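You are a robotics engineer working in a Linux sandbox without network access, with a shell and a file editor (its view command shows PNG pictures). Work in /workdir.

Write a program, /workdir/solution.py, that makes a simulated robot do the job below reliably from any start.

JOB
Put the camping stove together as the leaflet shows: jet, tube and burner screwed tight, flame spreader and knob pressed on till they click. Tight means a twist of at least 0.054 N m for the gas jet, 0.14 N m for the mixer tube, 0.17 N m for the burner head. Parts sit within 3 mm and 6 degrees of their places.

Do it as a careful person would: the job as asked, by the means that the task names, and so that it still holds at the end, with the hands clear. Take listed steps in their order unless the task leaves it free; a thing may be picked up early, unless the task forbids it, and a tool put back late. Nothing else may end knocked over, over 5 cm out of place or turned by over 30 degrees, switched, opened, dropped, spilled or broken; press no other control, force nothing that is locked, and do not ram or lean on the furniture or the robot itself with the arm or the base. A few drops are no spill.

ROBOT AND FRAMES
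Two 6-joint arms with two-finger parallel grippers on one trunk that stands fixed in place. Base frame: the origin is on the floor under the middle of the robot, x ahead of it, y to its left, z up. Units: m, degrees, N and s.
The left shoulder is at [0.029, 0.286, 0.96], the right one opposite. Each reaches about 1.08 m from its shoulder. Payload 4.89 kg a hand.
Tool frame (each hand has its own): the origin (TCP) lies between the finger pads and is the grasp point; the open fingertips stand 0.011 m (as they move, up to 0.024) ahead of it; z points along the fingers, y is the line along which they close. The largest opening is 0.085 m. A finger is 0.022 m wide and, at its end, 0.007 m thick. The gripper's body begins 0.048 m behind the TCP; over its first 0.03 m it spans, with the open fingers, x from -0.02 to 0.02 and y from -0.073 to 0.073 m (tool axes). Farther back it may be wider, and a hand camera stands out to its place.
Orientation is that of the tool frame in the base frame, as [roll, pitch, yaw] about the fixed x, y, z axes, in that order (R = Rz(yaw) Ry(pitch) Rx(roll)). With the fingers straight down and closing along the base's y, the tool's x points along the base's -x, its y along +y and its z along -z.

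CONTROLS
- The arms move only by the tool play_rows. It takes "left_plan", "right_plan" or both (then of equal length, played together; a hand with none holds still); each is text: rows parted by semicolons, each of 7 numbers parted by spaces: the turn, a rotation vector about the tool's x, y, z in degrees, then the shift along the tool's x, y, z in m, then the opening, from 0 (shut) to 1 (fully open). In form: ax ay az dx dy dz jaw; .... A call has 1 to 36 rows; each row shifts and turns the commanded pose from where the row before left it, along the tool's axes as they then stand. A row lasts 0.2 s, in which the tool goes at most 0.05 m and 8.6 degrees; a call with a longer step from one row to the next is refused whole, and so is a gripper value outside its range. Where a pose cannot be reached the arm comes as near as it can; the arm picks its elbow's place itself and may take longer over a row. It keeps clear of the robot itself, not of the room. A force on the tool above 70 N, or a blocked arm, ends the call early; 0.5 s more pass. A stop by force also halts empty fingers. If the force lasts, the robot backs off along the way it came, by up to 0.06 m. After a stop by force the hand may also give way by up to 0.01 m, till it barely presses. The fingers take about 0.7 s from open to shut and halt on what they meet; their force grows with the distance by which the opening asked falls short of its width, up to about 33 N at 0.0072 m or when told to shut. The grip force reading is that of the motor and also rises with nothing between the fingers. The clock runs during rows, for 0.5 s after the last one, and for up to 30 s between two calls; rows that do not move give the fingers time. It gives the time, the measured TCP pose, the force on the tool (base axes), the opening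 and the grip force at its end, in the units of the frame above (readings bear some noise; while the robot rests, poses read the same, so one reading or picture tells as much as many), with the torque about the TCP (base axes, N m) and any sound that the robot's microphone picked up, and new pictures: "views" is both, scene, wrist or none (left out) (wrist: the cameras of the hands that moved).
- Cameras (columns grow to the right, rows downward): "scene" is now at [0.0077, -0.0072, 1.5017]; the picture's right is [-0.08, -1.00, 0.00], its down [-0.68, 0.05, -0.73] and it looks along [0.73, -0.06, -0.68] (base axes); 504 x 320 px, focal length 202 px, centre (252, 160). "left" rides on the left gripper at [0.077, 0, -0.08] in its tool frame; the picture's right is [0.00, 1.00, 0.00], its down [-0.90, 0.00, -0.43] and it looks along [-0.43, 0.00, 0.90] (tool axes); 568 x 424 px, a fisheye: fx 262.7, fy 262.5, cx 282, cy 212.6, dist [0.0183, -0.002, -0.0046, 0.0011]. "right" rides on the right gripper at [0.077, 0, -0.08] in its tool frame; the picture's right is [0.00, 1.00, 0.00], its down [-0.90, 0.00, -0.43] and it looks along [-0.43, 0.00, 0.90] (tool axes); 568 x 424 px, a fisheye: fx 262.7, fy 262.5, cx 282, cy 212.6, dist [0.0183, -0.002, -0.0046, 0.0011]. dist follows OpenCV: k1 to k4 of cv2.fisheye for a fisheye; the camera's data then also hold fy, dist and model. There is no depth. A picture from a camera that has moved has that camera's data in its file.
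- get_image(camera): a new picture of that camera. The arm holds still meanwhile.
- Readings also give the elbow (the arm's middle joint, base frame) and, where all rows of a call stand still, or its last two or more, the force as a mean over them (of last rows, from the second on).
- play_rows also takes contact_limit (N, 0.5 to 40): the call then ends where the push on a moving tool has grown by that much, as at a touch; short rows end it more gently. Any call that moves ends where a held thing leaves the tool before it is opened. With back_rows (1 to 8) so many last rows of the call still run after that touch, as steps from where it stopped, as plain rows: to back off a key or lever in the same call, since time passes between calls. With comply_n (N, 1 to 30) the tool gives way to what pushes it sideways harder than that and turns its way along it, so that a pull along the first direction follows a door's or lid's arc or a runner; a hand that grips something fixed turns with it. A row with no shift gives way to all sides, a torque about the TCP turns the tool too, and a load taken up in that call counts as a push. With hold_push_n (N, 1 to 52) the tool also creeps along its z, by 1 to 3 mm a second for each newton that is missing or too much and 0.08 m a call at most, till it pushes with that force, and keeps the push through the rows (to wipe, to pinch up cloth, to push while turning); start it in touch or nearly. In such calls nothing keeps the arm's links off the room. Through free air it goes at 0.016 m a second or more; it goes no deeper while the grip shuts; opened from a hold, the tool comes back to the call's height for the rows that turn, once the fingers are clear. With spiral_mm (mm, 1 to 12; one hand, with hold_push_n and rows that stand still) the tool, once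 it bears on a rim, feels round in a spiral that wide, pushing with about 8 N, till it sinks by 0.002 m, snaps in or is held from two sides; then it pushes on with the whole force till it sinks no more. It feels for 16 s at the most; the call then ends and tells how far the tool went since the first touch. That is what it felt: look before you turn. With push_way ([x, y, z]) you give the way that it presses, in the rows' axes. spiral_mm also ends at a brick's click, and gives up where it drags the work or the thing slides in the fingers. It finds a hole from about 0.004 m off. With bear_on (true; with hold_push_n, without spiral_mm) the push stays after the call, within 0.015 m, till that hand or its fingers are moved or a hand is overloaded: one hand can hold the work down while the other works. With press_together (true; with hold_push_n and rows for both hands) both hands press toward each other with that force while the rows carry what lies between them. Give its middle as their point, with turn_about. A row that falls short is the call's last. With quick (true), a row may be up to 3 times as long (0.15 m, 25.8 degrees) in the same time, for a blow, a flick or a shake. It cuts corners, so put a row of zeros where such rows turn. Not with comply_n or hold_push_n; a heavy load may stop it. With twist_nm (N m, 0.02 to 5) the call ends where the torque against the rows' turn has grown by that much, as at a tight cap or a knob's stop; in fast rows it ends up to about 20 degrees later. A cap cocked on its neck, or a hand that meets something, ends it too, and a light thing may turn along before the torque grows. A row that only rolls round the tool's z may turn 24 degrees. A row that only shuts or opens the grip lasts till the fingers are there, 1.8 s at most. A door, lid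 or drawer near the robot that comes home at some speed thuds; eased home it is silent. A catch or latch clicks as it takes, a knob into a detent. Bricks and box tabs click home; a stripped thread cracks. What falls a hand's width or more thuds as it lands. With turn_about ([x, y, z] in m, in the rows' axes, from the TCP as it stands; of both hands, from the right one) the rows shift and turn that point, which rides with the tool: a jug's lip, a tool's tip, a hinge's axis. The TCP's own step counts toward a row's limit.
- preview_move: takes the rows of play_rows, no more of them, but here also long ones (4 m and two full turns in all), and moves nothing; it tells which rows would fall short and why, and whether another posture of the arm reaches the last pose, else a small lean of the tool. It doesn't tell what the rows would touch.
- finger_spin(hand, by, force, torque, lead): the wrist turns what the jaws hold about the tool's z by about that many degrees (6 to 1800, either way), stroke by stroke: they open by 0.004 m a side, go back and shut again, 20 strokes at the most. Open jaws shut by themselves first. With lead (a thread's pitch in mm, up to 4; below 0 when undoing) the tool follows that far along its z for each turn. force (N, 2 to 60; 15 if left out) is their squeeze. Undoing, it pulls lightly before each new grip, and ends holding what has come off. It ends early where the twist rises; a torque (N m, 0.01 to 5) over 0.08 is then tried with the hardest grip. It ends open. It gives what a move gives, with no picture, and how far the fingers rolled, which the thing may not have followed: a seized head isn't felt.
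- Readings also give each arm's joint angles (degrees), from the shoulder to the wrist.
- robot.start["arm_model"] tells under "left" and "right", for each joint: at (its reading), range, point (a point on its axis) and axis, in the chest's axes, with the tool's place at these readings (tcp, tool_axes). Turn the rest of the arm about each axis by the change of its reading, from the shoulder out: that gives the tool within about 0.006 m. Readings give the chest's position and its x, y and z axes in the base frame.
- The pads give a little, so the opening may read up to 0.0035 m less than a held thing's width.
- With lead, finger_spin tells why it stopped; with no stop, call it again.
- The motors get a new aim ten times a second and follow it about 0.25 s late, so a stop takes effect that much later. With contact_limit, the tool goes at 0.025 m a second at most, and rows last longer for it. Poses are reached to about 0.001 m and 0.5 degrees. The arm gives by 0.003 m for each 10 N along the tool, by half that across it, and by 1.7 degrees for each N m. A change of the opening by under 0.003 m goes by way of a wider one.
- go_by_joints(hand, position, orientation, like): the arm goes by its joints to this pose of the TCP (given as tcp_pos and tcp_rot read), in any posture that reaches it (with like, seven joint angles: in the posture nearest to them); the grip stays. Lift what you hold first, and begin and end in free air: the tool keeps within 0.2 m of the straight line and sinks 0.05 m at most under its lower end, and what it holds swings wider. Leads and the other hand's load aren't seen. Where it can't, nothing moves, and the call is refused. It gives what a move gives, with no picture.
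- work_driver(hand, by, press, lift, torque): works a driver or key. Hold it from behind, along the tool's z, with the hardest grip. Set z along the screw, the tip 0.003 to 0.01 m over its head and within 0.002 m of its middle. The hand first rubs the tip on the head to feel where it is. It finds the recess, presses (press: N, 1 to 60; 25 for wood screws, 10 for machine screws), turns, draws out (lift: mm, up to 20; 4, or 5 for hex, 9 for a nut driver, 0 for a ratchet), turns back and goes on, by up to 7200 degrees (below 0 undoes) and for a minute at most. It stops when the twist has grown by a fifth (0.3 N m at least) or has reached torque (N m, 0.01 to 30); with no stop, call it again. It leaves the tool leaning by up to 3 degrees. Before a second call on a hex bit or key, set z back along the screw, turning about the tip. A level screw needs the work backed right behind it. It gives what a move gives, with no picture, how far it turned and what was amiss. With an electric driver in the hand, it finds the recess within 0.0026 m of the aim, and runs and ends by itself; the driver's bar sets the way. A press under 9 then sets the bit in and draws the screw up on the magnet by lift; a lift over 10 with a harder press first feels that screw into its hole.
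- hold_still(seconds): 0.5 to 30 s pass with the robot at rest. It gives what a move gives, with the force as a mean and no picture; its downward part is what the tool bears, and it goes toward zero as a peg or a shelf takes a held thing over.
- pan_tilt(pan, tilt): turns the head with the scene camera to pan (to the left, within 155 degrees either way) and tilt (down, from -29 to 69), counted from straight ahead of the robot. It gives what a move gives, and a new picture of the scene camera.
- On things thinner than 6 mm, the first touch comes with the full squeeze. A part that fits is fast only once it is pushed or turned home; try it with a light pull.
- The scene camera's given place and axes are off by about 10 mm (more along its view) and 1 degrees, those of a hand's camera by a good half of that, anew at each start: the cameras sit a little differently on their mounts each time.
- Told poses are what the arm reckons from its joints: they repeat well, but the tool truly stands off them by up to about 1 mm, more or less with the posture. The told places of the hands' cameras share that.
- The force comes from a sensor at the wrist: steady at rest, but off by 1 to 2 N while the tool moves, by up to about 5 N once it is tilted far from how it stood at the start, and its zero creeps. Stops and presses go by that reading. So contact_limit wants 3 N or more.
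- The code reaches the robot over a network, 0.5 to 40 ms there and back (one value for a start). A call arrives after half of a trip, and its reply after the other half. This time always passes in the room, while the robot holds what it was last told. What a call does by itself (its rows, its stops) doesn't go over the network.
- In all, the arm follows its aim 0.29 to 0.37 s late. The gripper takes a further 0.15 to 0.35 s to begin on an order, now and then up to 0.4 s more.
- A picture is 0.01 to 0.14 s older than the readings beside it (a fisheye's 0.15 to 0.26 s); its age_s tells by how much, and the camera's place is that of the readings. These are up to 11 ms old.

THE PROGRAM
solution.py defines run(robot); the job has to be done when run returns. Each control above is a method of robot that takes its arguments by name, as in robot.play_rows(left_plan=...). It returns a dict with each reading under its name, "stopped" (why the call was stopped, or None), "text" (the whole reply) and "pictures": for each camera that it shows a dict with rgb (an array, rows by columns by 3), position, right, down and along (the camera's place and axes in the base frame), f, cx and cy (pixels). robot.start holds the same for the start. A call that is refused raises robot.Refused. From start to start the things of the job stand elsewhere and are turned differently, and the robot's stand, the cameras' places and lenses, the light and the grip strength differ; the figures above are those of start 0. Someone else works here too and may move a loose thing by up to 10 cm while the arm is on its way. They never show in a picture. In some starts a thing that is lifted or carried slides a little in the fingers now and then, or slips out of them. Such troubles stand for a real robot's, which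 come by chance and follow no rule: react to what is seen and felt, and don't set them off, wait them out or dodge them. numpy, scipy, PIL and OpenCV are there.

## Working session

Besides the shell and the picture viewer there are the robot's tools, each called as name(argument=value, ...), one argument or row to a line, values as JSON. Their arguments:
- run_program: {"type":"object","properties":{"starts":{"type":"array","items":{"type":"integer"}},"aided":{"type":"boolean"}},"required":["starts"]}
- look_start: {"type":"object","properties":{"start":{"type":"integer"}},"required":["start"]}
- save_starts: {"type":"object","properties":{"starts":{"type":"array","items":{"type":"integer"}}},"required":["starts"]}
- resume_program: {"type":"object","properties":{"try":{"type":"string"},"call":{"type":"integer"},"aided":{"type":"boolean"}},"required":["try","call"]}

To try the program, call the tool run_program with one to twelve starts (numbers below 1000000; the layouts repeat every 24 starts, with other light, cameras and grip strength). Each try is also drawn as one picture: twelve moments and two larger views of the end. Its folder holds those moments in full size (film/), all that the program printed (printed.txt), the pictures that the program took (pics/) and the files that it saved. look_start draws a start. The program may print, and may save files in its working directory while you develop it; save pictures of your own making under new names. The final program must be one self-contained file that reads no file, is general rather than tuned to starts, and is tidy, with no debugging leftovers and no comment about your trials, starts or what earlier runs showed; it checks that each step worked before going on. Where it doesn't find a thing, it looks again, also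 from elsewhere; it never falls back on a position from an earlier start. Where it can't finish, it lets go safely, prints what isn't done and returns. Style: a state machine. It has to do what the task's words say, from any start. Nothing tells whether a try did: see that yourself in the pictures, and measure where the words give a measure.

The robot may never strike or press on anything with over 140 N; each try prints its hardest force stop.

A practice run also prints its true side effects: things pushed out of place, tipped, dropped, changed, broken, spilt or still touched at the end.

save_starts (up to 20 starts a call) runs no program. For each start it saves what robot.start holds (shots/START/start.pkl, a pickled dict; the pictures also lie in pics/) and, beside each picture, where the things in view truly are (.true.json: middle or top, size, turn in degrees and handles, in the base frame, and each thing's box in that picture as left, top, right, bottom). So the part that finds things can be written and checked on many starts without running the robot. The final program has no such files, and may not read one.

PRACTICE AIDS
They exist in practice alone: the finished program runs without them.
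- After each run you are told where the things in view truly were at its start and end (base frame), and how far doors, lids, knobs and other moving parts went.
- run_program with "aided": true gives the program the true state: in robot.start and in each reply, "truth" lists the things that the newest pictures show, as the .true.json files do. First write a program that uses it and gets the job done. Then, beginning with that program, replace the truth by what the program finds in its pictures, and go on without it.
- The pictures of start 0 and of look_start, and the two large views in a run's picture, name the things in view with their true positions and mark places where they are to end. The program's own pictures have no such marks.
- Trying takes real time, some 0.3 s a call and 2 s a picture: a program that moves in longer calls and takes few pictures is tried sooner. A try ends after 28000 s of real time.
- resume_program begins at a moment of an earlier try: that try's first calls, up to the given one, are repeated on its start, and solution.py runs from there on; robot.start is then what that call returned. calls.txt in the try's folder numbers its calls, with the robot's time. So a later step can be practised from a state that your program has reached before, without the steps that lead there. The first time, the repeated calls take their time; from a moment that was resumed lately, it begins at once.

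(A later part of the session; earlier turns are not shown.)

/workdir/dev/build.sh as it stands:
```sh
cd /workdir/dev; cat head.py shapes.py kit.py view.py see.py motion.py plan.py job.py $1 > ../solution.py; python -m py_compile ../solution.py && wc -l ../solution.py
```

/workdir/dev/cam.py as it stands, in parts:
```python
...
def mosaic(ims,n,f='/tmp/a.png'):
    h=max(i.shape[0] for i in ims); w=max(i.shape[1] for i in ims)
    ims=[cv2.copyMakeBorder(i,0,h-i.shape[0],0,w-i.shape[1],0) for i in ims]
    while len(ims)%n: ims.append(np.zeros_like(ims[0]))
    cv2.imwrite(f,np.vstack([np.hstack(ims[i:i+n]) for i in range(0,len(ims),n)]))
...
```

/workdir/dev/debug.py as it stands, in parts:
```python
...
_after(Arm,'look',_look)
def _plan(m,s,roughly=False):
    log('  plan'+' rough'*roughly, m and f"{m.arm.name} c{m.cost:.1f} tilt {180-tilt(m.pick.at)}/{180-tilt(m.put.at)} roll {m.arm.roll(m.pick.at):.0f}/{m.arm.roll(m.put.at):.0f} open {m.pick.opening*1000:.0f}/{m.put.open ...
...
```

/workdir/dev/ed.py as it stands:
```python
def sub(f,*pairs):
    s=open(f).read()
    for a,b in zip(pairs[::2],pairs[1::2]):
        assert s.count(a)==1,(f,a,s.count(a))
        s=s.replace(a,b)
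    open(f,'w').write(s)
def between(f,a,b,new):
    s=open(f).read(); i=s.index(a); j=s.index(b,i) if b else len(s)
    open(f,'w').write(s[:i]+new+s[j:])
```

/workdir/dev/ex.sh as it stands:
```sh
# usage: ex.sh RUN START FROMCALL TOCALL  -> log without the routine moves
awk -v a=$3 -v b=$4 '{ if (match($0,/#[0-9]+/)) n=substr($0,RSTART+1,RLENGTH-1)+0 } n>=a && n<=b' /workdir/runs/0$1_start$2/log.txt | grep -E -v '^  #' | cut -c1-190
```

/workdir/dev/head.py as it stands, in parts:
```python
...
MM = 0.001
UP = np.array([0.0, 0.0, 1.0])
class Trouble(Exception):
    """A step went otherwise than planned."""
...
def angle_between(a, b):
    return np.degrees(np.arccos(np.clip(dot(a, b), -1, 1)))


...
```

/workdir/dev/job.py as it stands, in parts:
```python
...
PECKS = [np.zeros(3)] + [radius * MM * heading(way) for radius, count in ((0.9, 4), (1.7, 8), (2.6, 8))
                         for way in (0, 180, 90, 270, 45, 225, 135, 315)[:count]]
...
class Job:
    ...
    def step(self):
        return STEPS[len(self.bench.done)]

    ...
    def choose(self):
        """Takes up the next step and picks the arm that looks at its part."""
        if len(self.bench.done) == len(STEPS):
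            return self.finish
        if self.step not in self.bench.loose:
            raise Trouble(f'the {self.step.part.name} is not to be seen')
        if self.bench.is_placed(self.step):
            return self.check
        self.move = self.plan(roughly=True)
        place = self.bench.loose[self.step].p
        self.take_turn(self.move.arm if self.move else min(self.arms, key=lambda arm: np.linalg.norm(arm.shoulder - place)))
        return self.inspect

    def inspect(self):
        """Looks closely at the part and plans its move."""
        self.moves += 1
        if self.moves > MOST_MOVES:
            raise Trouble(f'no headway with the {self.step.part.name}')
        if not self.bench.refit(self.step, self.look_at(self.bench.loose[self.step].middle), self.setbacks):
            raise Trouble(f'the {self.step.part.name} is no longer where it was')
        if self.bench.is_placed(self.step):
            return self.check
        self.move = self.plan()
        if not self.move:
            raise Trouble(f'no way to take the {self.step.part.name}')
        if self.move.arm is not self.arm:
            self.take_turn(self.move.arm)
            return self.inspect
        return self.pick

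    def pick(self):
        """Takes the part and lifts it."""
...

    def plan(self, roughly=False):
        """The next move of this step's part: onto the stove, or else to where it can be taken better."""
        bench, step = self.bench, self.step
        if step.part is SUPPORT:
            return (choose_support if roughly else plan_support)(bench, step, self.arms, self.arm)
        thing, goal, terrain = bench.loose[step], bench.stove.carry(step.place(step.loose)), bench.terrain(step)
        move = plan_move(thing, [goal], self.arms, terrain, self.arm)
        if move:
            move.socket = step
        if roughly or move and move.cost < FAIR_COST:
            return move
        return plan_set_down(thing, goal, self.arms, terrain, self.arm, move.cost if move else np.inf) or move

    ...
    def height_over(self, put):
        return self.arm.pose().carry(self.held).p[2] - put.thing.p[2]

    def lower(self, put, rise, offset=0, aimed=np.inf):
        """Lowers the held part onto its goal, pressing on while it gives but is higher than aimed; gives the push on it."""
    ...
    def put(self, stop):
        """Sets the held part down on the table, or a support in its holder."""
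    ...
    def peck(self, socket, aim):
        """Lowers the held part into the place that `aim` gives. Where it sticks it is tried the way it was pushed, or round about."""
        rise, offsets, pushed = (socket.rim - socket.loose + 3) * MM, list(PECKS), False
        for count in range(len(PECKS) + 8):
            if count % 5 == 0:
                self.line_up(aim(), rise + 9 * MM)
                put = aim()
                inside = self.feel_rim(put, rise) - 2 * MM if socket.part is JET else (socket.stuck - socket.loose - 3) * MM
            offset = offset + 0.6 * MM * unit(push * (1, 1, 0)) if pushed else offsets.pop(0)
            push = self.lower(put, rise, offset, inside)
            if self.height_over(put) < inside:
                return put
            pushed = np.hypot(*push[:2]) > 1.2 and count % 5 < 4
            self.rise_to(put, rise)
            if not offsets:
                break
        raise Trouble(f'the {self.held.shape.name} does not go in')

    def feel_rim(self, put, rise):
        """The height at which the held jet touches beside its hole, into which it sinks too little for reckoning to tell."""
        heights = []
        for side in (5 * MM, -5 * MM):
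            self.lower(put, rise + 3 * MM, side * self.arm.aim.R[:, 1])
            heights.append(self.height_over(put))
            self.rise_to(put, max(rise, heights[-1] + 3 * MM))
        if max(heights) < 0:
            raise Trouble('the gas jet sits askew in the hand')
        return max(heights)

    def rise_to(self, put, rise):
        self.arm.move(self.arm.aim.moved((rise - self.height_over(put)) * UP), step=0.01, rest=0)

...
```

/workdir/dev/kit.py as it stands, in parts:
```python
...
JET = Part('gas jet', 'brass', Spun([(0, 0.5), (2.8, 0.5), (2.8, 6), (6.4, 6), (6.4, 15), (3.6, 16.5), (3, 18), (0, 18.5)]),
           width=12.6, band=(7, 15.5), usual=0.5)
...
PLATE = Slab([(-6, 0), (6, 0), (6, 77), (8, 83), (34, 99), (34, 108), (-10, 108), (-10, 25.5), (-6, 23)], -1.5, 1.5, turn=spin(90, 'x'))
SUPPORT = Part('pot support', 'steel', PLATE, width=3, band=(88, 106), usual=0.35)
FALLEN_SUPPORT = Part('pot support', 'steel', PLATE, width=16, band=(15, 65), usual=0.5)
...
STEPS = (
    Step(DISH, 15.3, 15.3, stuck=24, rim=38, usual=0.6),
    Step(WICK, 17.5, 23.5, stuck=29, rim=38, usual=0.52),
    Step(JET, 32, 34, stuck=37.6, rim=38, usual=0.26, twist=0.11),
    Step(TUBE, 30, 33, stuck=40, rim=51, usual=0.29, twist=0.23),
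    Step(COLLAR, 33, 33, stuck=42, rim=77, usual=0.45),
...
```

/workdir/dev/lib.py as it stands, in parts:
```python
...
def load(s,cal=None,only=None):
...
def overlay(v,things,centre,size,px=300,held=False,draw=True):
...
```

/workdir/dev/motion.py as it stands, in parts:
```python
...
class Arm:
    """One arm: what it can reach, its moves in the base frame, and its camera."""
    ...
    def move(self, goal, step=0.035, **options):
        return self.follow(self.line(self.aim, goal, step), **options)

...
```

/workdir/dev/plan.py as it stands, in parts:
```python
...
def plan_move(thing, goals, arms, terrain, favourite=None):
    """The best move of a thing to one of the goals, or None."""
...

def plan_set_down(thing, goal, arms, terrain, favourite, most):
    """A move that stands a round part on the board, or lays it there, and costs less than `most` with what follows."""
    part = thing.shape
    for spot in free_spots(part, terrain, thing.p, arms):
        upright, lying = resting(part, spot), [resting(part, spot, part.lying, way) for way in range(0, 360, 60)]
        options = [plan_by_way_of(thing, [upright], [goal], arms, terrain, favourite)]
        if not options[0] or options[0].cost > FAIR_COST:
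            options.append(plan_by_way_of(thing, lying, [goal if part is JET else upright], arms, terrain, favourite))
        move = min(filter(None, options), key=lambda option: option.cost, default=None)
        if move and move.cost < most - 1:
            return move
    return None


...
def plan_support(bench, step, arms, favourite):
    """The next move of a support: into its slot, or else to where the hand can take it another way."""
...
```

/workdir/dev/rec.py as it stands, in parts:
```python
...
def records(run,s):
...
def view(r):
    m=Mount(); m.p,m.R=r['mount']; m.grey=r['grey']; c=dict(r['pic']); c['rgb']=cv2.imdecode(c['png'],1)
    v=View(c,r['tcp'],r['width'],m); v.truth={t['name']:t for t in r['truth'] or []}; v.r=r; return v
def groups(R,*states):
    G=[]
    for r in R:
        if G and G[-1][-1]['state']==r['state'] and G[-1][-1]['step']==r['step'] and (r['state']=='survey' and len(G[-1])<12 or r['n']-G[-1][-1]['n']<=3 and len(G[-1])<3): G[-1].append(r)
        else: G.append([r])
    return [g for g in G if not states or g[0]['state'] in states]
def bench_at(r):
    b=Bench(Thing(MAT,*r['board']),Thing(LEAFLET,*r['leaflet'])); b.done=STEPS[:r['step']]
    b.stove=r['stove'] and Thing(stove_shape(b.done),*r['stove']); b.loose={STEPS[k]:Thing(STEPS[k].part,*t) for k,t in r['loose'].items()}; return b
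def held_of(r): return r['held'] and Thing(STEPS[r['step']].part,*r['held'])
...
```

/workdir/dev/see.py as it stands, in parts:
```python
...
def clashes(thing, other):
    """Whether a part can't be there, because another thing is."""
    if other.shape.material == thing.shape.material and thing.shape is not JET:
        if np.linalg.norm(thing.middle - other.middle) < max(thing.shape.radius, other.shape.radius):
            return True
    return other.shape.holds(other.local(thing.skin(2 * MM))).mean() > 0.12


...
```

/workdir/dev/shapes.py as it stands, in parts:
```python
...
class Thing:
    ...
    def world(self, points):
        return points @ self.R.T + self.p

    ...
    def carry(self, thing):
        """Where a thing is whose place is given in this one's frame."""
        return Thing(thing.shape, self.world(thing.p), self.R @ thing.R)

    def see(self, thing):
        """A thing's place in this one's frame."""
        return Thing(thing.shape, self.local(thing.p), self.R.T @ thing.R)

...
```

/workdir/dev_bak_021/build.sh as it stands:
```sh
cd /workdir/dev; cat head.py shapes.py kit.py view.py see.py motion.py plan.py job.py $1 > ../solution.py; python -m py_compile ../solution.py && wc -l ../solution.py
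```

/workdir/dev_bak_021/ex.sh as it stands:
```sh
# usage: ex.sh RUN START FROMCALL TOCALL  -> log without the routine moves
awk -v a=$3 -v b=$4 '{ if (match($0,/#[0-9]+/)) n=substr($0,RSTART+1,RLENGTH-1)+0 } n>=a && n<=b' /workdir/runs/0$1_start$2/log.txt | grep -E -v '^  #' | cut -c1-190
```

run_program(
  starts=[29,30,33,34,36,37],
  aided=true,
)

```text
start 29: the program ran to its end; ended at 1496 s after 758 calls; force stops 0; side effects: none; picture: runs/024_start29/film.png
truly, at the start (base frame, m): pot support middle [0.932, -0.111, 0.805], turned 180.0 degrees; pot support middle [0.932, -0.163, 0.805], turned 180.0 degrees; pot support middle [0.932, -0.215, 0.805], turned 180.0 degrees; priming dish middle [0.733, 0.032, 0.752], turned 170.0 degrees; wick ring middle [0.94, 0.256, 0.753], turned 9.0 degrees; air collar middle [0.991, 0.058, 0.758], turned -117.0 degrees; wind guard middle [0.735, 0.2, 0.756], turned -110.0 degrees; gas jet middle [0.747, -0.076, 0.76], turned 97.0 degrees; mixer tube middle [0.831, 0.19, 0.774], turned 143.0 degrees; burner head middle [0.779, -0.133, 0.766], turned -95.0 degrees; flame spreader middle [0.722, -0.242, 0.754], turned 97.0 degrees; valve knob middle [0.988, -0.272, 0.749], turned 151.0 degrees
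truly, at the end (base frame, m): pot support middle [0.861, 0.043, 0.816], turned 118.0 degrees; pot support middle [0.929, 0.003, 0.816], turned -2.0 degrees; pot support middle [0.858, -0.035, 0.816], turned -122.0 degrees; priming dish middle [0.884, 0.003, 0.771], turned -180.0 degrees; wick ring middle [0.884, 0.004, 0.774], turned -97.0 degrees; air collar middle [0.883, 0.003, 0.791], turned -127.0 degrees; wind guard middle [0.883, 0.003, 0.822], turned 142.0 degrees; mixer tube middle [0.883, 0.003, 0.804], turned 124.0 degrees; burner head middle [0.883, 0.003, 0.83], turned -114.0 degrees; flame spreader middle [0.883, 0.003, 0.847], turned 22.0 degrees; valve knob middle [0.805, 0.006, 0.783], turned 92.0 degrees; door middle [0.25, -0.672, 0.999], turned to 0.0 degrees (shut 0.0, open 100.0)
truly, parts that move: door turns from 0 (shut) to 100 (open) degrees: 0 at the start, 0 to 0 on the way, 0 at the end
The stove is put together.

start 30: the program ran to its end; ended at 1223 s after 591 calls; force stops 0; side effects: none; picture: runs/024_start30/film.png
truly, at the start (base frame, m): pot support middle [0.882, -0.111, 0.805], turned 180.0 degrees; pot support middle [0.882, -0.163, 0.805], turned 180.0 degrees; pot support middle [0.882, -0.215, 0.805], turned 180.0 degrees; priming dish middle [0.84, 0.329, 0.744], turned -170.0 degrees; wick ring middle [0.675, 0.2, 0.745], turned -70.0 degrees; air collar middle [0.688, 0.137, 0.754], turned -83.0 degrees; wind guard middle [0.805, 0.164, 0.76], turned 103.0 degrees; gas jet middle [0.854, 0.257, 0.749], turned 51.0 degrees; mixer tube middle [0.768, 0.289, 0.751], turned -32.0 degrees; burner head middle [0.704, -0.149, 0.766], turned 159.0 degrees; flame spreader middle [0.798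, -0.287, 0.751], turned 142.0 degrees; valve knob middle [0.824, -0.187, 0.76], turned 89.0 degrees
truly, at the end (base frame, m): pot support middle [0.806, -0.04, 0.816], turned -120.0 degrees; pot support middle [0.806, 0.039, 0.816], turned 119.0 degrees; pot support middle [0.875, 0.001, 0.816], turned 0.0 degrees; priming dish middle [0.83, -0.001, 0.771], turned 162.0 degrees; wick ring middle [0.831, -0.001, 0.774], turned -89.0 degrees; air collar middle [0.83, -0.001, 0.791], turned -104.0 degrees; wind guard middle [0.83, 0.0, 0.822], turned 130.0 degrees; mixer tube middle [0.83, -0.001, 0.804], turned -39.0 degrees; burner head middle [0.83, -0.001, 0.83], turned 144.0 degrees; flame spreader middle [0.83, -0.001, 0.847], turned 164.0 degrees; valve knob middle [0.752, 0.0, 0.783], turned 107.0 degrees; door middle [0.2, -0.672, 0.999], turned to 0.0 degrees (shut 0.0, open 100.0)
truly, parts that move: door turns from 0 (shut) to 100 (open) degrees: 0 at the start, 0 to 0 on the way, 0 at the end
The stove is put together.

start 33: the program ran to its end; ended at 1437 s after 684 calls; force stops 0; side effects: none; picture: runs/024_start33/film.png
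truly, at the start (base frame, m): pot support middle [0.882, -0.111, 0.805], turned 180.0 degrees; pot support middle [0.882, -0.163, 0.805], turned 180.0 degrees; pot support middle [0.882, -0.215, 0.805], turned 180.0 degrees; priming dish middle [0.731, 0.26, 0.752], turned -169.0 degrees; wick ring middle [0.662, -0.183, 0.745], turned -147.0 degrees; air collar middle [0.835, 0.109, 0.758], turned 169.0 degrees; wind guard middle [0.9, 0.125, 0.76], turned -90.0 degrees; gas jet middle [0.685, 0.088, 0.746], turned -92.0 degrees; mixer tube middle [0.652, 0.191, 0.763], turned 115.0 degrees; burner head middle [0.802, -0.131, 0.766], turned 69.0 degrees; flame spreader middle [0.787, -0.263, 0.751], turned -1.0 degrees; valve knob middle [0.655, -0.003, 0.749], turned 108.0 degrees; stove base middle [0.824, 0.0, 0.77], turned -90.0 degrees; stove kit board middle [0.825, 0.0, 0.754], turned -90.0 degrees
truly, at the end (base frame, m): pot support middle [0.807, -0.041, 0.816], turned -120.0 degrees; pot support middle [0.804, 0.039, 0.816], turned 120.0 degrees; pot support middle [0.874, 0.0, 0.816], turned 0.0 degrees; priming dish middle [0.828, 0.0, 0.771], turned 105.0 degrees; wick ring middle [0.828, 0.0, 0.774], turned -135.0 degrees; air collar middle [0.828, 0.0, 0.791], turned -169.0 degrees; wind guard middle [0.829, 0.0, 0.822], turned -100.0 degrees; mixer tube middle [0.829, 0.0, 0.804], turned 109.0 degrees; burner head middle [0.829, 0.0, 0.83], turned 79.0 degrees; flame spreader middle [0.829, 0.0, 0.847], turned -69.0 degrees; valve knob middle [0.751, 0.0, 0.783], turned 100.0 degrees; door middle [0.2, -0.672, 0.999], turned to 0.0 degrees (shut 0.0, open 100.0)
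truly, parts that move: door turns from 0 (shut) to 100 (open) degrees: 0 at the start, 0 to 0 on the way, 0 at the end
inspect: the burner head is no longer where it was
The stove is put together.

start 34: the program ran to its end; ended at 1388 s after 666 calls; force stops 0; side effects: none; picture: runs/024_start34/film.png
truly, at the start (base frame, m): pot support middle [0.832, -0.211, 0.805], turned 180.0 degrees; pot support middle [0.832, -0.263, 0.805], turned 180.0 degrees; pot support middle [0.832, -0.315, 0.805], turned 180.0 degrees; priming dish middle [0.617, -0.137, 0.744], turned 2.0 degrees; wick ring middle [0.773, 0.201, 0.745], turned -87.0 degrees; wind guard middle [0.693, 0.199, 0.749], turned -37.0 degrees; gas jet middle [0.632, -0.001, 0.746], turned 88.0 degrees; mixer tube middle [0.901, -0.238, 0.774], turned 42.0 degrees; burner head middle [0.763, -0.233, 0.766], turned 56.0 degrees; flame spreader middle [0.668, -0.333, 0.762], turned -45.0 degrees; valve knob middle [0.743, -0.334, 0.76], turned -54.0 degrees
truly, at the end (base frame, m): pot support middle [0.757, -0.14, 0.816], turned -121.0 degrees; pot support middle [0.825, -0.1, 0.816], turned -1.0 degrees; pot support middle [0.758, -0.059, 0.816], turned 119.0 degrees; priming dish middle [0.78, -0.1, 0.771], turned -7.0 degrees; wick ring middle [0.781, -0.1, 0.774], turned -106.0 degrees; air collar middle [0.78, -0.1, 0.791], turned -2.0 degrees; wind guard middle [0.781, -0.101, 0.822], turned -66.0 degrees; mixer tube middle [0.781, -0.1, 0.804], turned 44.0 degrees; burner head middle [0.781, -0.1, 0.83], turned 39.0 degrees; flame spreader middle [0.781, -0.1, 0.847], turned -24.0 degrees; valve knob middle [0.703, -0.098, 0.783], turned -32.0 degrees
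insert: right arm: stopped in row 21 (right hand): the held thing left the tool; the commanded pose is now the measured one
The stove is put together.

start 36: the program ran to its end; ended at 1227 s after 612 calls; force stops 0; side effects: none; picture: runs/024_start36/film.png
truly, at the start (base frame, m): pot support middle [0.882, -0.161, 0.805], turned 180.0 degrees; pot support middle [0.882, -0.213, 0.805], turned 180.0 degrees; pot support middle [0.882, -0.265, 0.805], turned 180.0 degrees; priming dish middle [0.695, 0.274, 0.744], turned -64.0 degrees; wick ring middle [0.675, 0.036, 0.745], turned -19.0 degrees; air collar middle [0.687, 0.11, 0.754], turned 120.0 degrees; wind guard middle [0.86, 0.082, 0.76], turned 104.0 degrees; gas jet middle [0.76, 0.195, 0.76], turned 176.0 degrees; mixer tube middle [0.861, 0.158, 0.774], turned 82.0 degrees; burner head middle [0.799, -0.338, 0.755], turned 128.0 degrees; flame spreader middle [0.653, -0.118, 0.751], turned -139.0 degrees; valve knob middle [0.947, -0.193, 0.76], turned 98.0 degrees; stove base middle [0.824, -0.05, 0.77], turned -90.0 degrees; stove kit board middle [0.825, -0.05, 0.754], turned -90.0 degrees
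truly, at the end (base frame, m): pot support middle [0.803, -0.087, 0.816], turned -126.0 degrees; pot support middle [0.813, -0.008, 0.816], turned 114.0 degrees; pot support middle [0.876, -0.053, 0.816], turned -6.0 degrees; priming dish middle [0.83, -0.05, 0.771], turned -86.0 degrees; wick ring middle [0.831, -0.05, 0.774], turned -41.0 degrees; air collar middle [0.83, -0.051, 0.791], turned 104.0 degrees; wind guard middle [0.83, -0.05, 0.822], turned 93.0 degrees; mixer tube middle [0.83, -0.05, 0.804], turned 70.0 degrees; burner head middle [0.83, -0.05, 0.83], turned 122.0 degrees; flame spreader middle [0.83, -0.05, 0.847], turned -143.0 degrees; valve knob middle [0.753, -0.043, 0.783], turned 105.0 degrees; door middle [0.2, -0.722, 0.999], turned to 0.0 degrees (shut 0.0, open 100.0)
truly, parts that move: door turns from 0 (shut) to 100 (open) degrees: 0 at the start, 0 to 0 on the way, 0 at the end
The stove is put together.

start 37: the program ran to its end; ended at 1769 s after 810 calls; force stops 0; side effects: none; picture: runs/024_start37/film.png
truly, at the start (base frame, m): pot support middle [0.932, -0.211, 0.805], turned 180.0 degrees; pot support middle [0.932, -0.263, 0.805], turned 180.0 degrees; pot support middle [0.932, -0.315, 0.805], turned 180.0 degrees; priming dish middle [0.8, 0.105, 0.755], turned -90.0 degrees; wick ring middle [0.748, -0.112, 0.756], turned -142.0 degrees; air collar middle [0.998, 0.116, 0.758], turned -54.0 degrees; wind guard middle [0.925, 0.18, 0.749], turned -64.0 degrees; gas jet middle [0.801, 0.11, 0.757], turned 2.0 degrees; mixer tube middle [0.946, 0.04, 0.774], turned -103.0 degrees; burner head middle [0.714, -0.011, 0.755], turned -147.0 degrees; valve knob middle [0.868, -0.345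, 0.76], turned 158.0 degrees; door middle [0.25, -0.772, 0.999], turned to 0.0 degrees (shut 0.0, open 100.0)
truly, at the end (base frame, m): pot support middle [0.925, -0.108, 0.816], turned -6.0 degrees; pot support middle [0.863, -0.058, 0.816], turned 114.0 degrees; pot support middle [0.854, -0.139, 0.816], turned -126.0 degrees; priming dish middle [0.88, -0.1, 0.771], turned -111.0 degrees; wick ring middle [0.88, -0.101, 0.774], turned -158.0 degrees; air collar middle [0.88, -0.101, 0.791], turned -89.0 degrees; wind guard middle [0.88, -0.1, 0.822], turned -35.0 degrees; mixer tube middle [0.88, -0.101, 0.804], turned -117.0 degrees; burner head middle [0.88, -0.101, 0.83], turned 161.0 degrees; flame spreader middle [0.88, -0.101, 0.847], turned 174.0 degrees; valve knob middle [0.803, -0.092, 0.783], turned -75.0 degrees; door middle [0.25, -0.772, 0.999], turned to 0.0 degrees (shut 0.0, open 100.0)
truly, parts that move: door turns from 0 (shut) to 100 (open) degrees: 0 at the start, 0 to 0 on the way, 0 at the end
inspect: the priming dish is no longer where it was
inspect: the priming dish is no longer where it was
inspect: the priming dish is no longer where it was
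inspect: the gas jet is no longer where it was
The stove is put together.
```

```bash
cd /workdir/dev; python sum.py 24
```

```text
024_start29 jet:3pecks spreader:c5.9,t34/56 support:c11.8,t3/0 @set_down#644:support END 758 calls 1733 s real 147 cpu 593 MB
024_start30 jet:3pecks tube:c6.4,t36/60 END 591 calls 1455 s real 134 cpu 598 MB
024_start33 jet:c7.5,t54/36 jet:c8.1,t58/32 jet:c7.6,t54/36 jet:c8.1,t58/32 jet:c7.5,t54/36 jet:c7.2,t54/36 jet:3pecks 
    #393 inspect the burner head is no longer where it was END 684 calls 1609 s real 170 cpu 593 MB
024_start34 dish:#47 SLID [-0.04 -0.07  3.78] [ 0.13  0.25 -0.  ] now [780.07 -99.78 801.28] 0 [[0.78, -0.1, 0.802], 0] jet:c7.3,t58/32 jet:3pecks 
    #512 insert right arm: stopped in row 21 (right hand): the held thing left the tool; the commanded pose is  support:5pecks END 666 calls 1671 s real 151 cpu 563 MB
024_start36 jet:3pecks END 612 calls 1452 s real 139 cpu 598 MB
024_start37 
    #31 inspect the priming dish is no longer where it was 
    #71 inspect the priming dish is no longer where it was 
    #111 inspect the priming dish is no longer where it was dish cpu 46 
    #217 inspect the gas jet is no longer where it was jet:c7.3,t62/28 jet:3pecks @press#626:spreader support:c11.2,t2/0 END 810 calls 2107 s real 314 cpu 589 MB
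```

```bash
cd /workdir/dev; sh ex.sh 24 37 0 260 | grep -v -E '^  stove' | cut -c1-260; echo; sh ex.sh 24 33 100 200 | grep -v -E '^  stove'| cut -c1-200
```

```text
@begin #0  left
@survey #2  left
  found [875.08 -99.93 751.31] ring[ 748 -111  755]t0 uard[925 179 748]t0 knob[ 868 -344  760]t0 llar[998 116 758]t0 dish[800 104 755]t0 head[714 -10 755]t0 ader[994 -50 762]t0 tube[945  40 
  cpu 41
@choose #31 priming dish right
  plan rough right c0.2 tilt 0/0 roll -0/3 open 60/60 held [ 0.   0.  23.1] to 0
@inspect #31 priming dish right
  refit False [800.01 104.89 755.45] tilt 0 score 0.92 sh 0.26 ([0.8, 0.105, 0.755], 0)
TROUBLE inspect the priming dish is no longer where it was
@recover #38 priming dish right
@survey #41 priming dish right
  found [875.08 -99.93 751.31] knob[ 868 -344  760]t0 ring[ 747 -111  755]t0 uard[925 179 748]t0 llar[998 115 758]t0 head[714 -10 754]t0 dish[800 104 754]t0 ader[994 -50 762]t0 tube[945  40 
  cpu 36
@choose #71 priming dish right
  plan rough right c0.7 tilt 0/0 roll 0/3 open 60/60 held [ 0.   0.  24.1] to 0
@inspect #71 priming dish right
  refit False [800.27 104.9  754.93] tilt 0 score 0.92 sh 0.22 ([0.8, 0.105, 0.755], 0)
TROUBLE inspect the priming dish is no longer where it was
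@recover #78 priming dish right
@survey #81 priming dish right
  found [875.08 -99.93 751.31] uard[925 179 748]t0 knob[ 868 -344  759]t0 llar[998 115 758]t0 ring[ 748 -111  755]t0 head[714 -10 755]t0 dish[800 105 755]t0 ader[995 -50 762]t0 tube[946  40 
  cpu 43
@choose #111 priming dish right
  plan rough right c0.2 tilt 0/0 roll 0/3 open 60/60 held [ 0.   0.  23.1] to 0
@inspect #111 priming dish right
  refit False [800.21 105.04 755.88] tilt 0 score 0.93 sh 0.23 ([0.8, 0.105, 0.755], 0)
TROUBLE inspect the priming dish is no longer where it was
@recover #118 priming dish right
@survey #121 priming dish right
  found [875.08 -99.93 751.31] uard[925 179 748]t0 ring[ 748 -111  756]t0 knob[ 868 -344  760]t0 llar[998 115 758]t0 head[714 -10 754]t0 dish[800 104 755]t0 ader[995 -50 762]t0 tube[946  40 
  cpu 46
@choose #151 priming dish right
  plan rough right c0.2 tilt 0/0 roll -0/3 open 60/60 held [ 0.   0.  23.1] to 0
@inspect #151 priming dish right
  refit True [799.96 105.5  755.33] tilt 0 score 0.94 sh 0.39 ([0.8, 0.105, 0.755], 0)
  plan right c0.2 tilt 0/0 roll 1/3 open 60/60 held [ 0.   0.  23.1] to 0
@pick #158 priming dish right
  still True 0.90 shown 1.00
@insert #165 priming dish right
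  LOWER priming dish offset [0. 0. 0.] miss [-0.1   0.38 -0.11] push [ 0.4 -0.5  1.7] aimed 5.7
@check #177 priming dish right
  seated True [[0.88, -0.1, 0.771], 0, [0.767, 0.776]]
@choose #184 wick ring right
  plan rough right c0.5 tilt 0/0 roll -3/3 open 49/49 held [ 0.    0.   25.75] to 0
@inspect #184 wick ring right
  refit True [ 747.74 -111.35  755.82] tilt 0 score 1.00 sh 0.50 ([0.748, -0.112, 0.756], 0)
  plan right c0.5 tilt 0/0 roll -3/3 open 49/49 held [ 0.    0.   25.75] to 0
@pick #191 wick ring right
  still True 0.93 shown 1.00
@insert #200 wick ring right
  LOWER wick ring offset [0. 0. 0.] miss [-0.5  -0.18 -1.04] push [0.5 0.  1. ] aimed 2.5
@check #209 wick ring right
  seated True [[0.88, -0.1, 0.774], 0, [0.769, 0.779]]
@choose #216 gas jet right
  plan rough None
@inspect #217 gas jet left
  refit False [923.86 179.52 743.86] tilt 144 score 0.24 sh 0.09 ([0.801, 0.111, 0.757], 90)
TROUBLE inspect the gas jet is no longer where it was
@recover #224 gas jet left
@survey #227 gas jet left
  found [875.08 -99.93 751.31] knob[ 868 -344  759]t0 uard[925 179 748]t0 llar[998 115 758]t0 head[713 -11 754]t0 ader[994 -50 761]t0 tube[945  40 773]t0  jet[800 110 756]t90
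  cpu 32
@choose #256 gas jet right
  plan rough right c7.7 tilt 58/32 roll 106/3 open 25/25 held [-3.04  0.   33.03] to 0
@inspect #256 gas jet right

  seated True [[0.829, 0.0, 0.774], 0, [0.769, 0.779]]
@choose #103 gas jet right
  plan rough right c7.8 tilt 58/32 roll -152/-0 open 25/25 held [-3.04  0.   33.03] to 0
@inspect #103 gas jet right
  refit True [685.01  88.86 746.22] tilt 90 score 0.81 sh 0.28 ([0.685, 0.088, 0.746], 90)
  plan left c7.5 tilt 54/36 roll 165/0 open 25/25 held [ 0.61 -0.   34.09] to 0
@inspect #111 gas jet left
  refit True [684.67  87.82 745.91] tilt 90 score 0.95 sh 0.25 ([0.685, 0.088, 0.746], 90)
  plan right c8.1 tilt 58/32 roll -151/-0 open 25/25 held [-3.04  0.   33.03] to 0
@inspect #119 gas jet right
  refit True [684.96  88.75 746.1 ] tilt 90 score 0.78 sh 0.28 ([0.685, 0.088, 0.746], 90)
  plan left c7.6 tilt 54/36 roll 163/0 open 25/25 held [ 0.61 -0.   34.09] to 0
@inspect #127 gas jet left
  refit True [684.66  87.9  746.14] tilt 90 score 0.95 sh 0.23 ([0.685, 0.088, 0.746], 90)
  plan right c8.1 tilt 58/32 roll -152/-0 open 25/25 held [-3.04  0.   33.03] to 0
@inspect #135 gas jet right
  refit True [685.09  88.54 746.21] tilt 90 score 0.78 sh 0.32 ([0.685, 0.088, 0.746], 90)
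  plan left c7.5 tilt 54/36 roll 164/0 open 25/25 held [ 0.61  0.   34.09] to 0
@inspect #143 gas jet left
  refit True [684.88  87.75 745.83] tilt 90 score 0.94 sh 0.22 ([0.685, 0.088, 0.746], 90)
  plan left c7.2 tilt 54/36 roll 164/0 open 25/25 held [ 0.61 -0.   34.09] to 0
@pick #150 gas jet left
  still True 0.93 shown 1.00
@insert #160 gas jet left
  LOWER gas jet offset [1.71 4.7  0.  ] miss [1.82 4.69 3.75] push [ 0.7 -0.8  2.2] aimed 0.0
  LOWER gas jet offset [-1.72 -4.69  0.02] miss [-1.66 -4.67  3.78] push [ 0.7 -1.1  1.6] aimed 0.0
  LOWER gas jet offset [0. 0. 0.] miss [-0.54  0.07  0.18] push [1.1 0.2 0.2] aimed 1.8
@check #180 gas jet left
  seated True [[0.83, 0.0, 0.795], 0, [0.785, 0.804]]
@screw #187 gas jet left
  strokes ('left', 0, -150, np.int64(300), np.float64(0.0246))
```

```bash
cd /workdir/dev; sh ex.sh 24 34 500 670 | grep -v -E '^  stove|plan rough|@choose' | cut -c1-230; echo; sh ex.sh 24 33 390 440 | grep -E 'refit|found|TROUB'| cut -c1-200
```

```text
  refit True [ 820.31 -263.94  804.71] tilt 3 score 0.30 sh 0.31 ([0.832, -0.264, 0.805], 3)
  plan right c0.3 tilt 3/0 roll 1/-165 open 15/15 held [  0.    -0.   112.62] to 0
@pick #503 pot support right
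  still True 0.40 shown 1.00
@insert #512 pot support right
  LOWER pot support offset [0. 0. 0.] miss [ 0.33  0.82 16.09] push [ 0.4 -0.4  0.8] aimed 12.0
  LOWER pot support offset [0.9 0.  0. ] miss [ 2.23  0.62 15.99] push [2.3 0.1 1.2] aimed 12.0
  LOWER pot support offset [1.5  0.03 0.  ] miss [ 1.5  -0.06 15.99] push [-0.2  0.6  2. ] aimed 12.0
  LOWER pot support offset [-0.9  0.   0. ] miss [-1.27  0.32 16.09] push [-1.6  0.   1.6] aimed 12.0
  LOWER pot support offset [-1.5  0.   0. ] miss [-1.79  0.15 15.89] push [-0.3  0.9  1.5] aimed 12.0
TROUBLE insert right arm: stopped in row 21 (right hand): the held thing left the tool; the commanded pose is now the measured one
@recover #551 pot support right
@survey #554 pot support right
  supports [837 -99 815]t3y178 [ 820 -212  804]t3y-1 [ 820 -315  804]t3y-0 [(0.825, -0.1, 0.816, 3), (0.832, -0.316, 0.805, 3), (0.832, -0.212, 0.805, 3)]
  seated True [[0.832, -0.212, 0.805], 3, [0.751, 0.859]]
  cpu 18
@check #591 pot support right
  seated True [[0.825, -0.1, 0.816], 3, [0.761, 0.871]]
@inspect #598 pot support right
  refit True [ 820.31 -315.8   804.76] tilt 3 score 0.45 sh 0.31 ([0.832, -0.316, 0.805], 3)
  plan right c0.2 tilt 3/0 roll -3/80 open 15/15 held [ -0.    -0.   112.62] to 120
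@pick #605 pot support right
  still True 0.43 shown 1.00
@insert #611 pot support right
  LOWER pot support offset [0. 0. 0.] miss [ 0.36 -0.    4.21] push [0.4 0.1 1.5] aimed 12.0
@check #623 pot support right
  seated True [[0.758, -0.059, 0.816], 0, [0.762, 0.87]]
@inspect #630 pot support right
  refit True [ 820.67 -211.98  804.45] tilt 3 score 0.28 sh 0.35 ([0.832, -0.212, 0.805], 3)
  plan right c0.2 tilt 3/0 roll 5/-47 open 15/15 held [  0.     0.   112.62] to 240
@pick #637 pot support right
  still True 0.39 shown 1.00
@insert #646 pot support right
  LOWER pot support offset [0. 0. 0.] miss [ 0.23  0.33 -0.32] push [0.4 0.3 1.7] aimed 12.0
@check #658 pot support right
  seated True [[0.757, -0.14, 0.816], 1, [0.762, 0.871]]
@finish #665  right
END 666 calls 1671 s real 151 cpu 563 MB

  refit False [ 802.21 -130.42  765.48] tilt 0 score 0.00 sh 0.03 ([0.735, -0.154, 0.766], 0)
TROUBLE inspect the burner head is no longer where it was
  found [825.22   0.56 751.  ] knob[655  -2 748]t0 head[ 734 -153  765]t0 ader[ 787 -262  751]t0
  refit True [ 735.01 -153.37  765.46] tilt 0 score 0.98 sh 0.40 ([0.735, -0.154, 0.766], 0)
```

```bash
cd /workdir/dev; export OMP_NUM_THREADS=1 OPENBLAS_NUM_THREADS=1; python - <<'E'
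from rec import *
R=records(24,34); ims=[]
for r in R:
    if 512<r['n']<552 or 611<r['n']<620 or 646<r['n']<655:
        v=view(r); h=held_of(r); w=v.hand.carry(h)
        T=min((t for t in r['truth'] if t['name']=='pot support'),key=lambda t:np.linalg.norm(t['centre']-w.middle),default=None)
        print(r['n'],w.world(np.array([.012,0,.054]))*1000,T and (T['centre'],T['tilt']))
        ims.append(overlay(v,[h],h.world(np.array([.012,0,.08])),.14,300,held=True))
mosaic(ims,len(ims)//2)
E
```

```text
514 [849.16 -93.45 853.97] ([0.849, -0.094, 0.838], 1)
516 [ 826.96 -100.76  854.43] ([0.827, -0.1, 0.839], 1)
550 [848.05 -94.11 853.53] ([0.847, -0.095, 0.838], 0)
613 [755.22 -36.88 854.39] ([0.755, -0.037, 0.85], 0)
615 [758.64 -59.64 854.61] ([0.759, -0.059, 0.85], 1)
648 [ 751.12 -160.86  853.31] ([0.751, -0.16, 0.854], 0)
650 [ 755.72 -139.43  853.07] ([0.756, -0.14, 0.854], 0)
```

View /tmp/a.png

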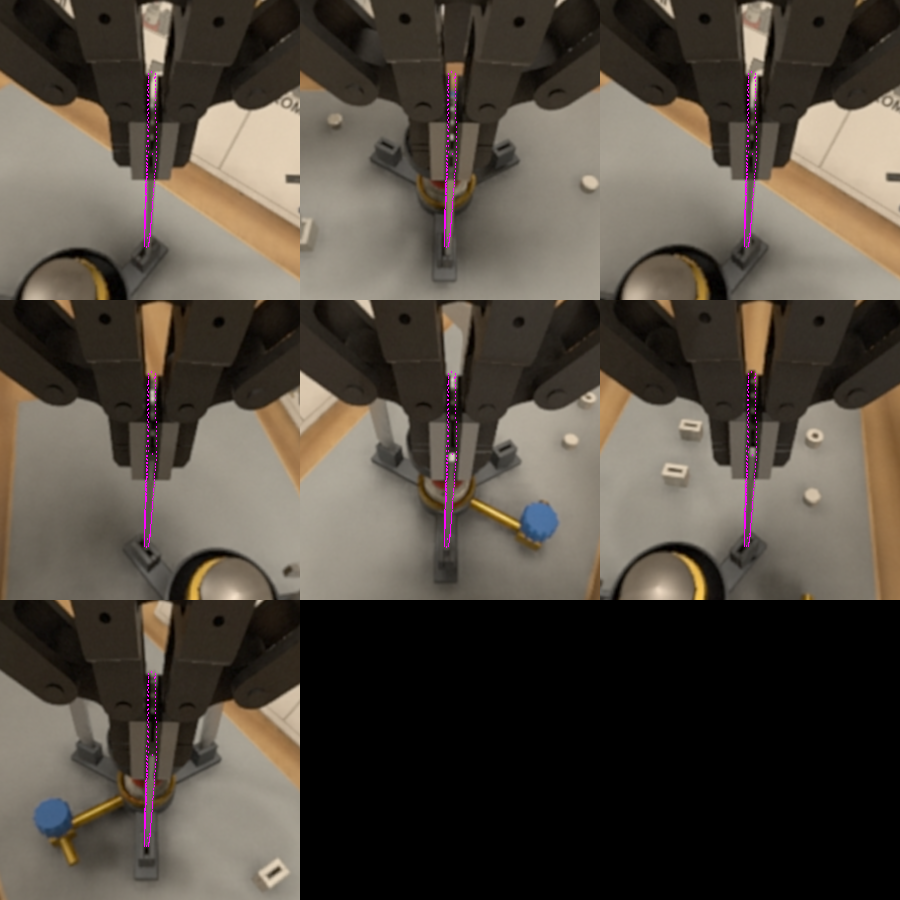

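```bash
cd /workdir/dev; export OMP_NUM_THREADS=1 OPENBLAS_NUM_THREADS=1; python - <<'E'
from ed import *
sub('see.py','other.shape.material == thing.shape.material and thing.shape is not JET:','other.shape.material == thing.shape.material and JET not in (thing.shape, other.shape):')
sub('job.py','self.move = self.plan(roughly=True)','self.move = self.plan(self.arms, roughly=True)',
'''        self.move = self.plan()
        if not self.move:
            raise Trouble(f'no way to take the {self.step.part.name}')
''','''        self.move = self.plan(self.arms)
        if not self.move:
            raise Trouble(f'no way to take the {self.step.part.name}')
        if self.move.arm is not self.arm and self.moves > 1:
            self.move = self.plan([self.arm]) or self.move
''',
'def plan(self, roughly=False):','def plan(self, arms, roughly=False):',
'(bench, step, self.arms, self.arm)','(bench, step, arms, self.arm)',
'''move = plan_move(thing, [goal], self.arms, terrain, self.arm)''','''move = plan_move(thing, [goal], arms, terrain, self.arm)''',
'plan_set_down(thing, goal, self.arms,','plan_set_down(thing, goal, arms,',
'''                put = aim()
                inside = self.feel_rim(put, rise) - 2 * MM if socket.part is JET else (socket.stuck - socket.loose - 3) * MM
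''','''                put, inside = aim(), depth - 3 * MM
                if socket.part in (JET, SUPPORT):
                    rim = self.feel_rim(put, rise + 9 * MM)
                    rise, inside = max(rise, rim + 3 * MM), rim - depth / 2
''',
'''        rise, offsets, pushed = (socket.rim - socket.loose + 3) * MM, list(PECKS), False
''','''        rise, depth = (socket.rim - socket.loose + 3) * MM, (socket.stuck - socket.loose) * MM
        offsets, pushed = list(PECKS), False
''')
between('job.py','    def feel_rim(','    def rise_to(','''    def feel_rim(self, put, rise):
        """The height at which the held part touches beside its hole, however it may have slid in the fingers."""
        heights = []
        for side in (5 * MM, -5 * MM):
            self.lower(put, rise, side * self.arm.aim.R[:, 1])
            heights.append(self.height_over(put))
            self.rise_to(put, max(rise, heights[-1] + 3 * MM))
        if max(heights) < 0:
            raise Trouble(f'the {self.held.shape.name} sits askew in the hand')
        return max(heights)

''')
sub('debug.py','def _plan(m,s,roughly=False):','def _plan(m,s,arms,roughly=False):')
E
cat > f9.py <<'E'
from rec import *
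class R:
    start=pickle.load(open('/workdir/shots/0/start.pkl','rb'))
SUPPORT.band=np.array([float(sys.argv[1]),106])*MM
arms=[Arm(R,'left'),Arm(R,'right')]
for run,s in [(24,s) for s in (29,30,34,37)]+[(21,s) for s in (3,7,26,28,32,46)]:
    line=f'{s}'
    for g in groups(records(run,s),'inspect'):
        if g[0]['step']<9: continue
        b=bench_at(g[0]); st=STEPS[g[0]['step']]; m=plan_support(b,st,arms,arms[1])
        line+=' | '+(f"{m.arm.name[0]} c{m.cost:.1f} t{180-angle_between(m.pick.at.axis,UP):.0f}/{180-angle_between(m.put.at.axis,UP):.0f} z{m.pick.at.see(m.pick.thing).p[2]*1000:.0f} o{m.pick.opening*1000:.0f}/{m.put.opening*1000:.0f}" if m else 'None')
    print(line,flush=True)
E
python f9.py 88 > /tmp/o0 2>&1 & python f9.py 80; wait; cat /tmp/o0
```

```text
29 | r c11.8 t0/0 z105 o15/15 | r c1.5 t20/20 z99 o15/15 | l c2.8 t32/32 z90 o15/15 | r c0.1 t0/0 z105 o15/15
30 | r c0.9 t8/8 z104 o15/15 | r c0.1 t0/0 z105 o15/15 | r c0.1 t0/0 z105 o15/15
34 | r c0.2 t0/0 z105 o15/15 | r c0.2 t3/0 z105 o15/15 | r c0.2 t3/0 z105 o15/15
37 | r c11.2 t0/0 z105 o15/15 | r c0.9 t8/8 z104 o15/15 | r c0.1 t0/0 z105 o15/15 | r c0.0 t0/0 z105 o15/15
3 | r c12.2 t4/4 z104 o15/15 | r c2.1 t28/28 z94 o15/15 | l c2.1 t24/24 z97 o15/15 | r c0.5 t4/4 z104 o15/15
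7 | r c0.6 t4/4 z104 o15/15 | r c0.1 t0/0 z105 o15/15 | r c0.1 t0/0 z105 o15/15
26 | r c11.2 t0/0 z105 o15/15 | r c0.9 t8/8 z104 o15/15 | r c0.1 t0/0 z105 o15/15 | r c0.0 t0/0 z105 o15/15 | r c0.0 t0/0 z105 o15/15
28 | r c11.8 t0/0 z105 o15/15 | r c1.5 t20/20 z99 o15/15 | l c2.8 t32/32 z90 o15/15 | r c0.1 t0/0 z105 o15/15
32 | r c11.2 t0/0 z105 o15/15 | r c0.9 t8/8 z104 o15/15 | r c0.1 t0/0 z105 o15/15 | r c0.1 t0/0 z105 o15/15
46 | r c0.6 t4/4 z104 o15/15 | r c0.1 t0/0 z105 o15/15 | r c0.0 t0/0 z105 o15/15
29 | r c11.8 t0/0 z113 o15/15 | r c1.5 t20/20 z107 o15/15 | l c2.8 t32/32 z98 o15/15 | r c0.2 t0/0 z113 o15/15
30 | r c0.9 t8/8 z112 o15/15 | r c0.1 t0/0 z113 o15/15 | r c0.1 t0/0 z113 o15/15
34 | r c0.2 t0/0 z113 o15/15 | r c0.2 t3/0 z113 o15/15 | r c0.2 t3/0 z113 o15/15
37 | r c11.2 t0/0 z113 o15/15 | r c0.9 t8/8 z112 o15/15 | r c0.2 t0/0 z113 o15/15 | r c0.0 t0/0 z113 o15/15
3 | r c12.4 t0/0 z113 o15/15 | r c2.1 t28/28 z101 o15/15 | l c2.1 t24/24 z104 o15/15 | r c0.6 t8/8 z112 o15/15
7 | r c0.6 t4/4 z112 o15/15 | r c0.1 t0/0 z113 o15/15 | r c0.1 t0/0 z113 o15/15
26 | r c11.2 t0/0 z113 o15/15 | r c0.9 t8/8 z112 o15/15 | r c0.1 t0/0 z113 o15/15 | r c0.0 t0/0 z113 o15/15 | r c0.0 t0/0 z113 o15/15
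28 | r c11.8 t0/0 z113 o15/15 | r c1.5 t20/20 z107 o15/15 | l c2.8 t32/32 z98 o15/15 | r c0.2 t0/0 z113 o15/15
32 | r c11.2 t0/0 z113 o15/15 | r c0.9 t8/8 z112 o15/15 | r c0.1 t0/0 z113 o15/15 | r c0.2 t0/0 z113 o15/15
46 | r c0.6 t4/4 z112 o15/15 | r c0.1 t0/0 z113 o15/15 | r c0.0 t0/0 z113 o15/15
```

```bash
cd /workdir/dev; sed -i 's/band=(88, 106)/band=(80, 106)/' kit.py; sh build.sh debug.py; rm -rf ../dev_bak_024; mkdir ../dev_bak_024; cp *.py ../dev_bak_024/; du -sh ../runs; df -h /workdir | tail -1
```

```text
1975 ../solution.py
3.9G	../runs
/dev/vda        252G  5.3G   76G   7% /
```

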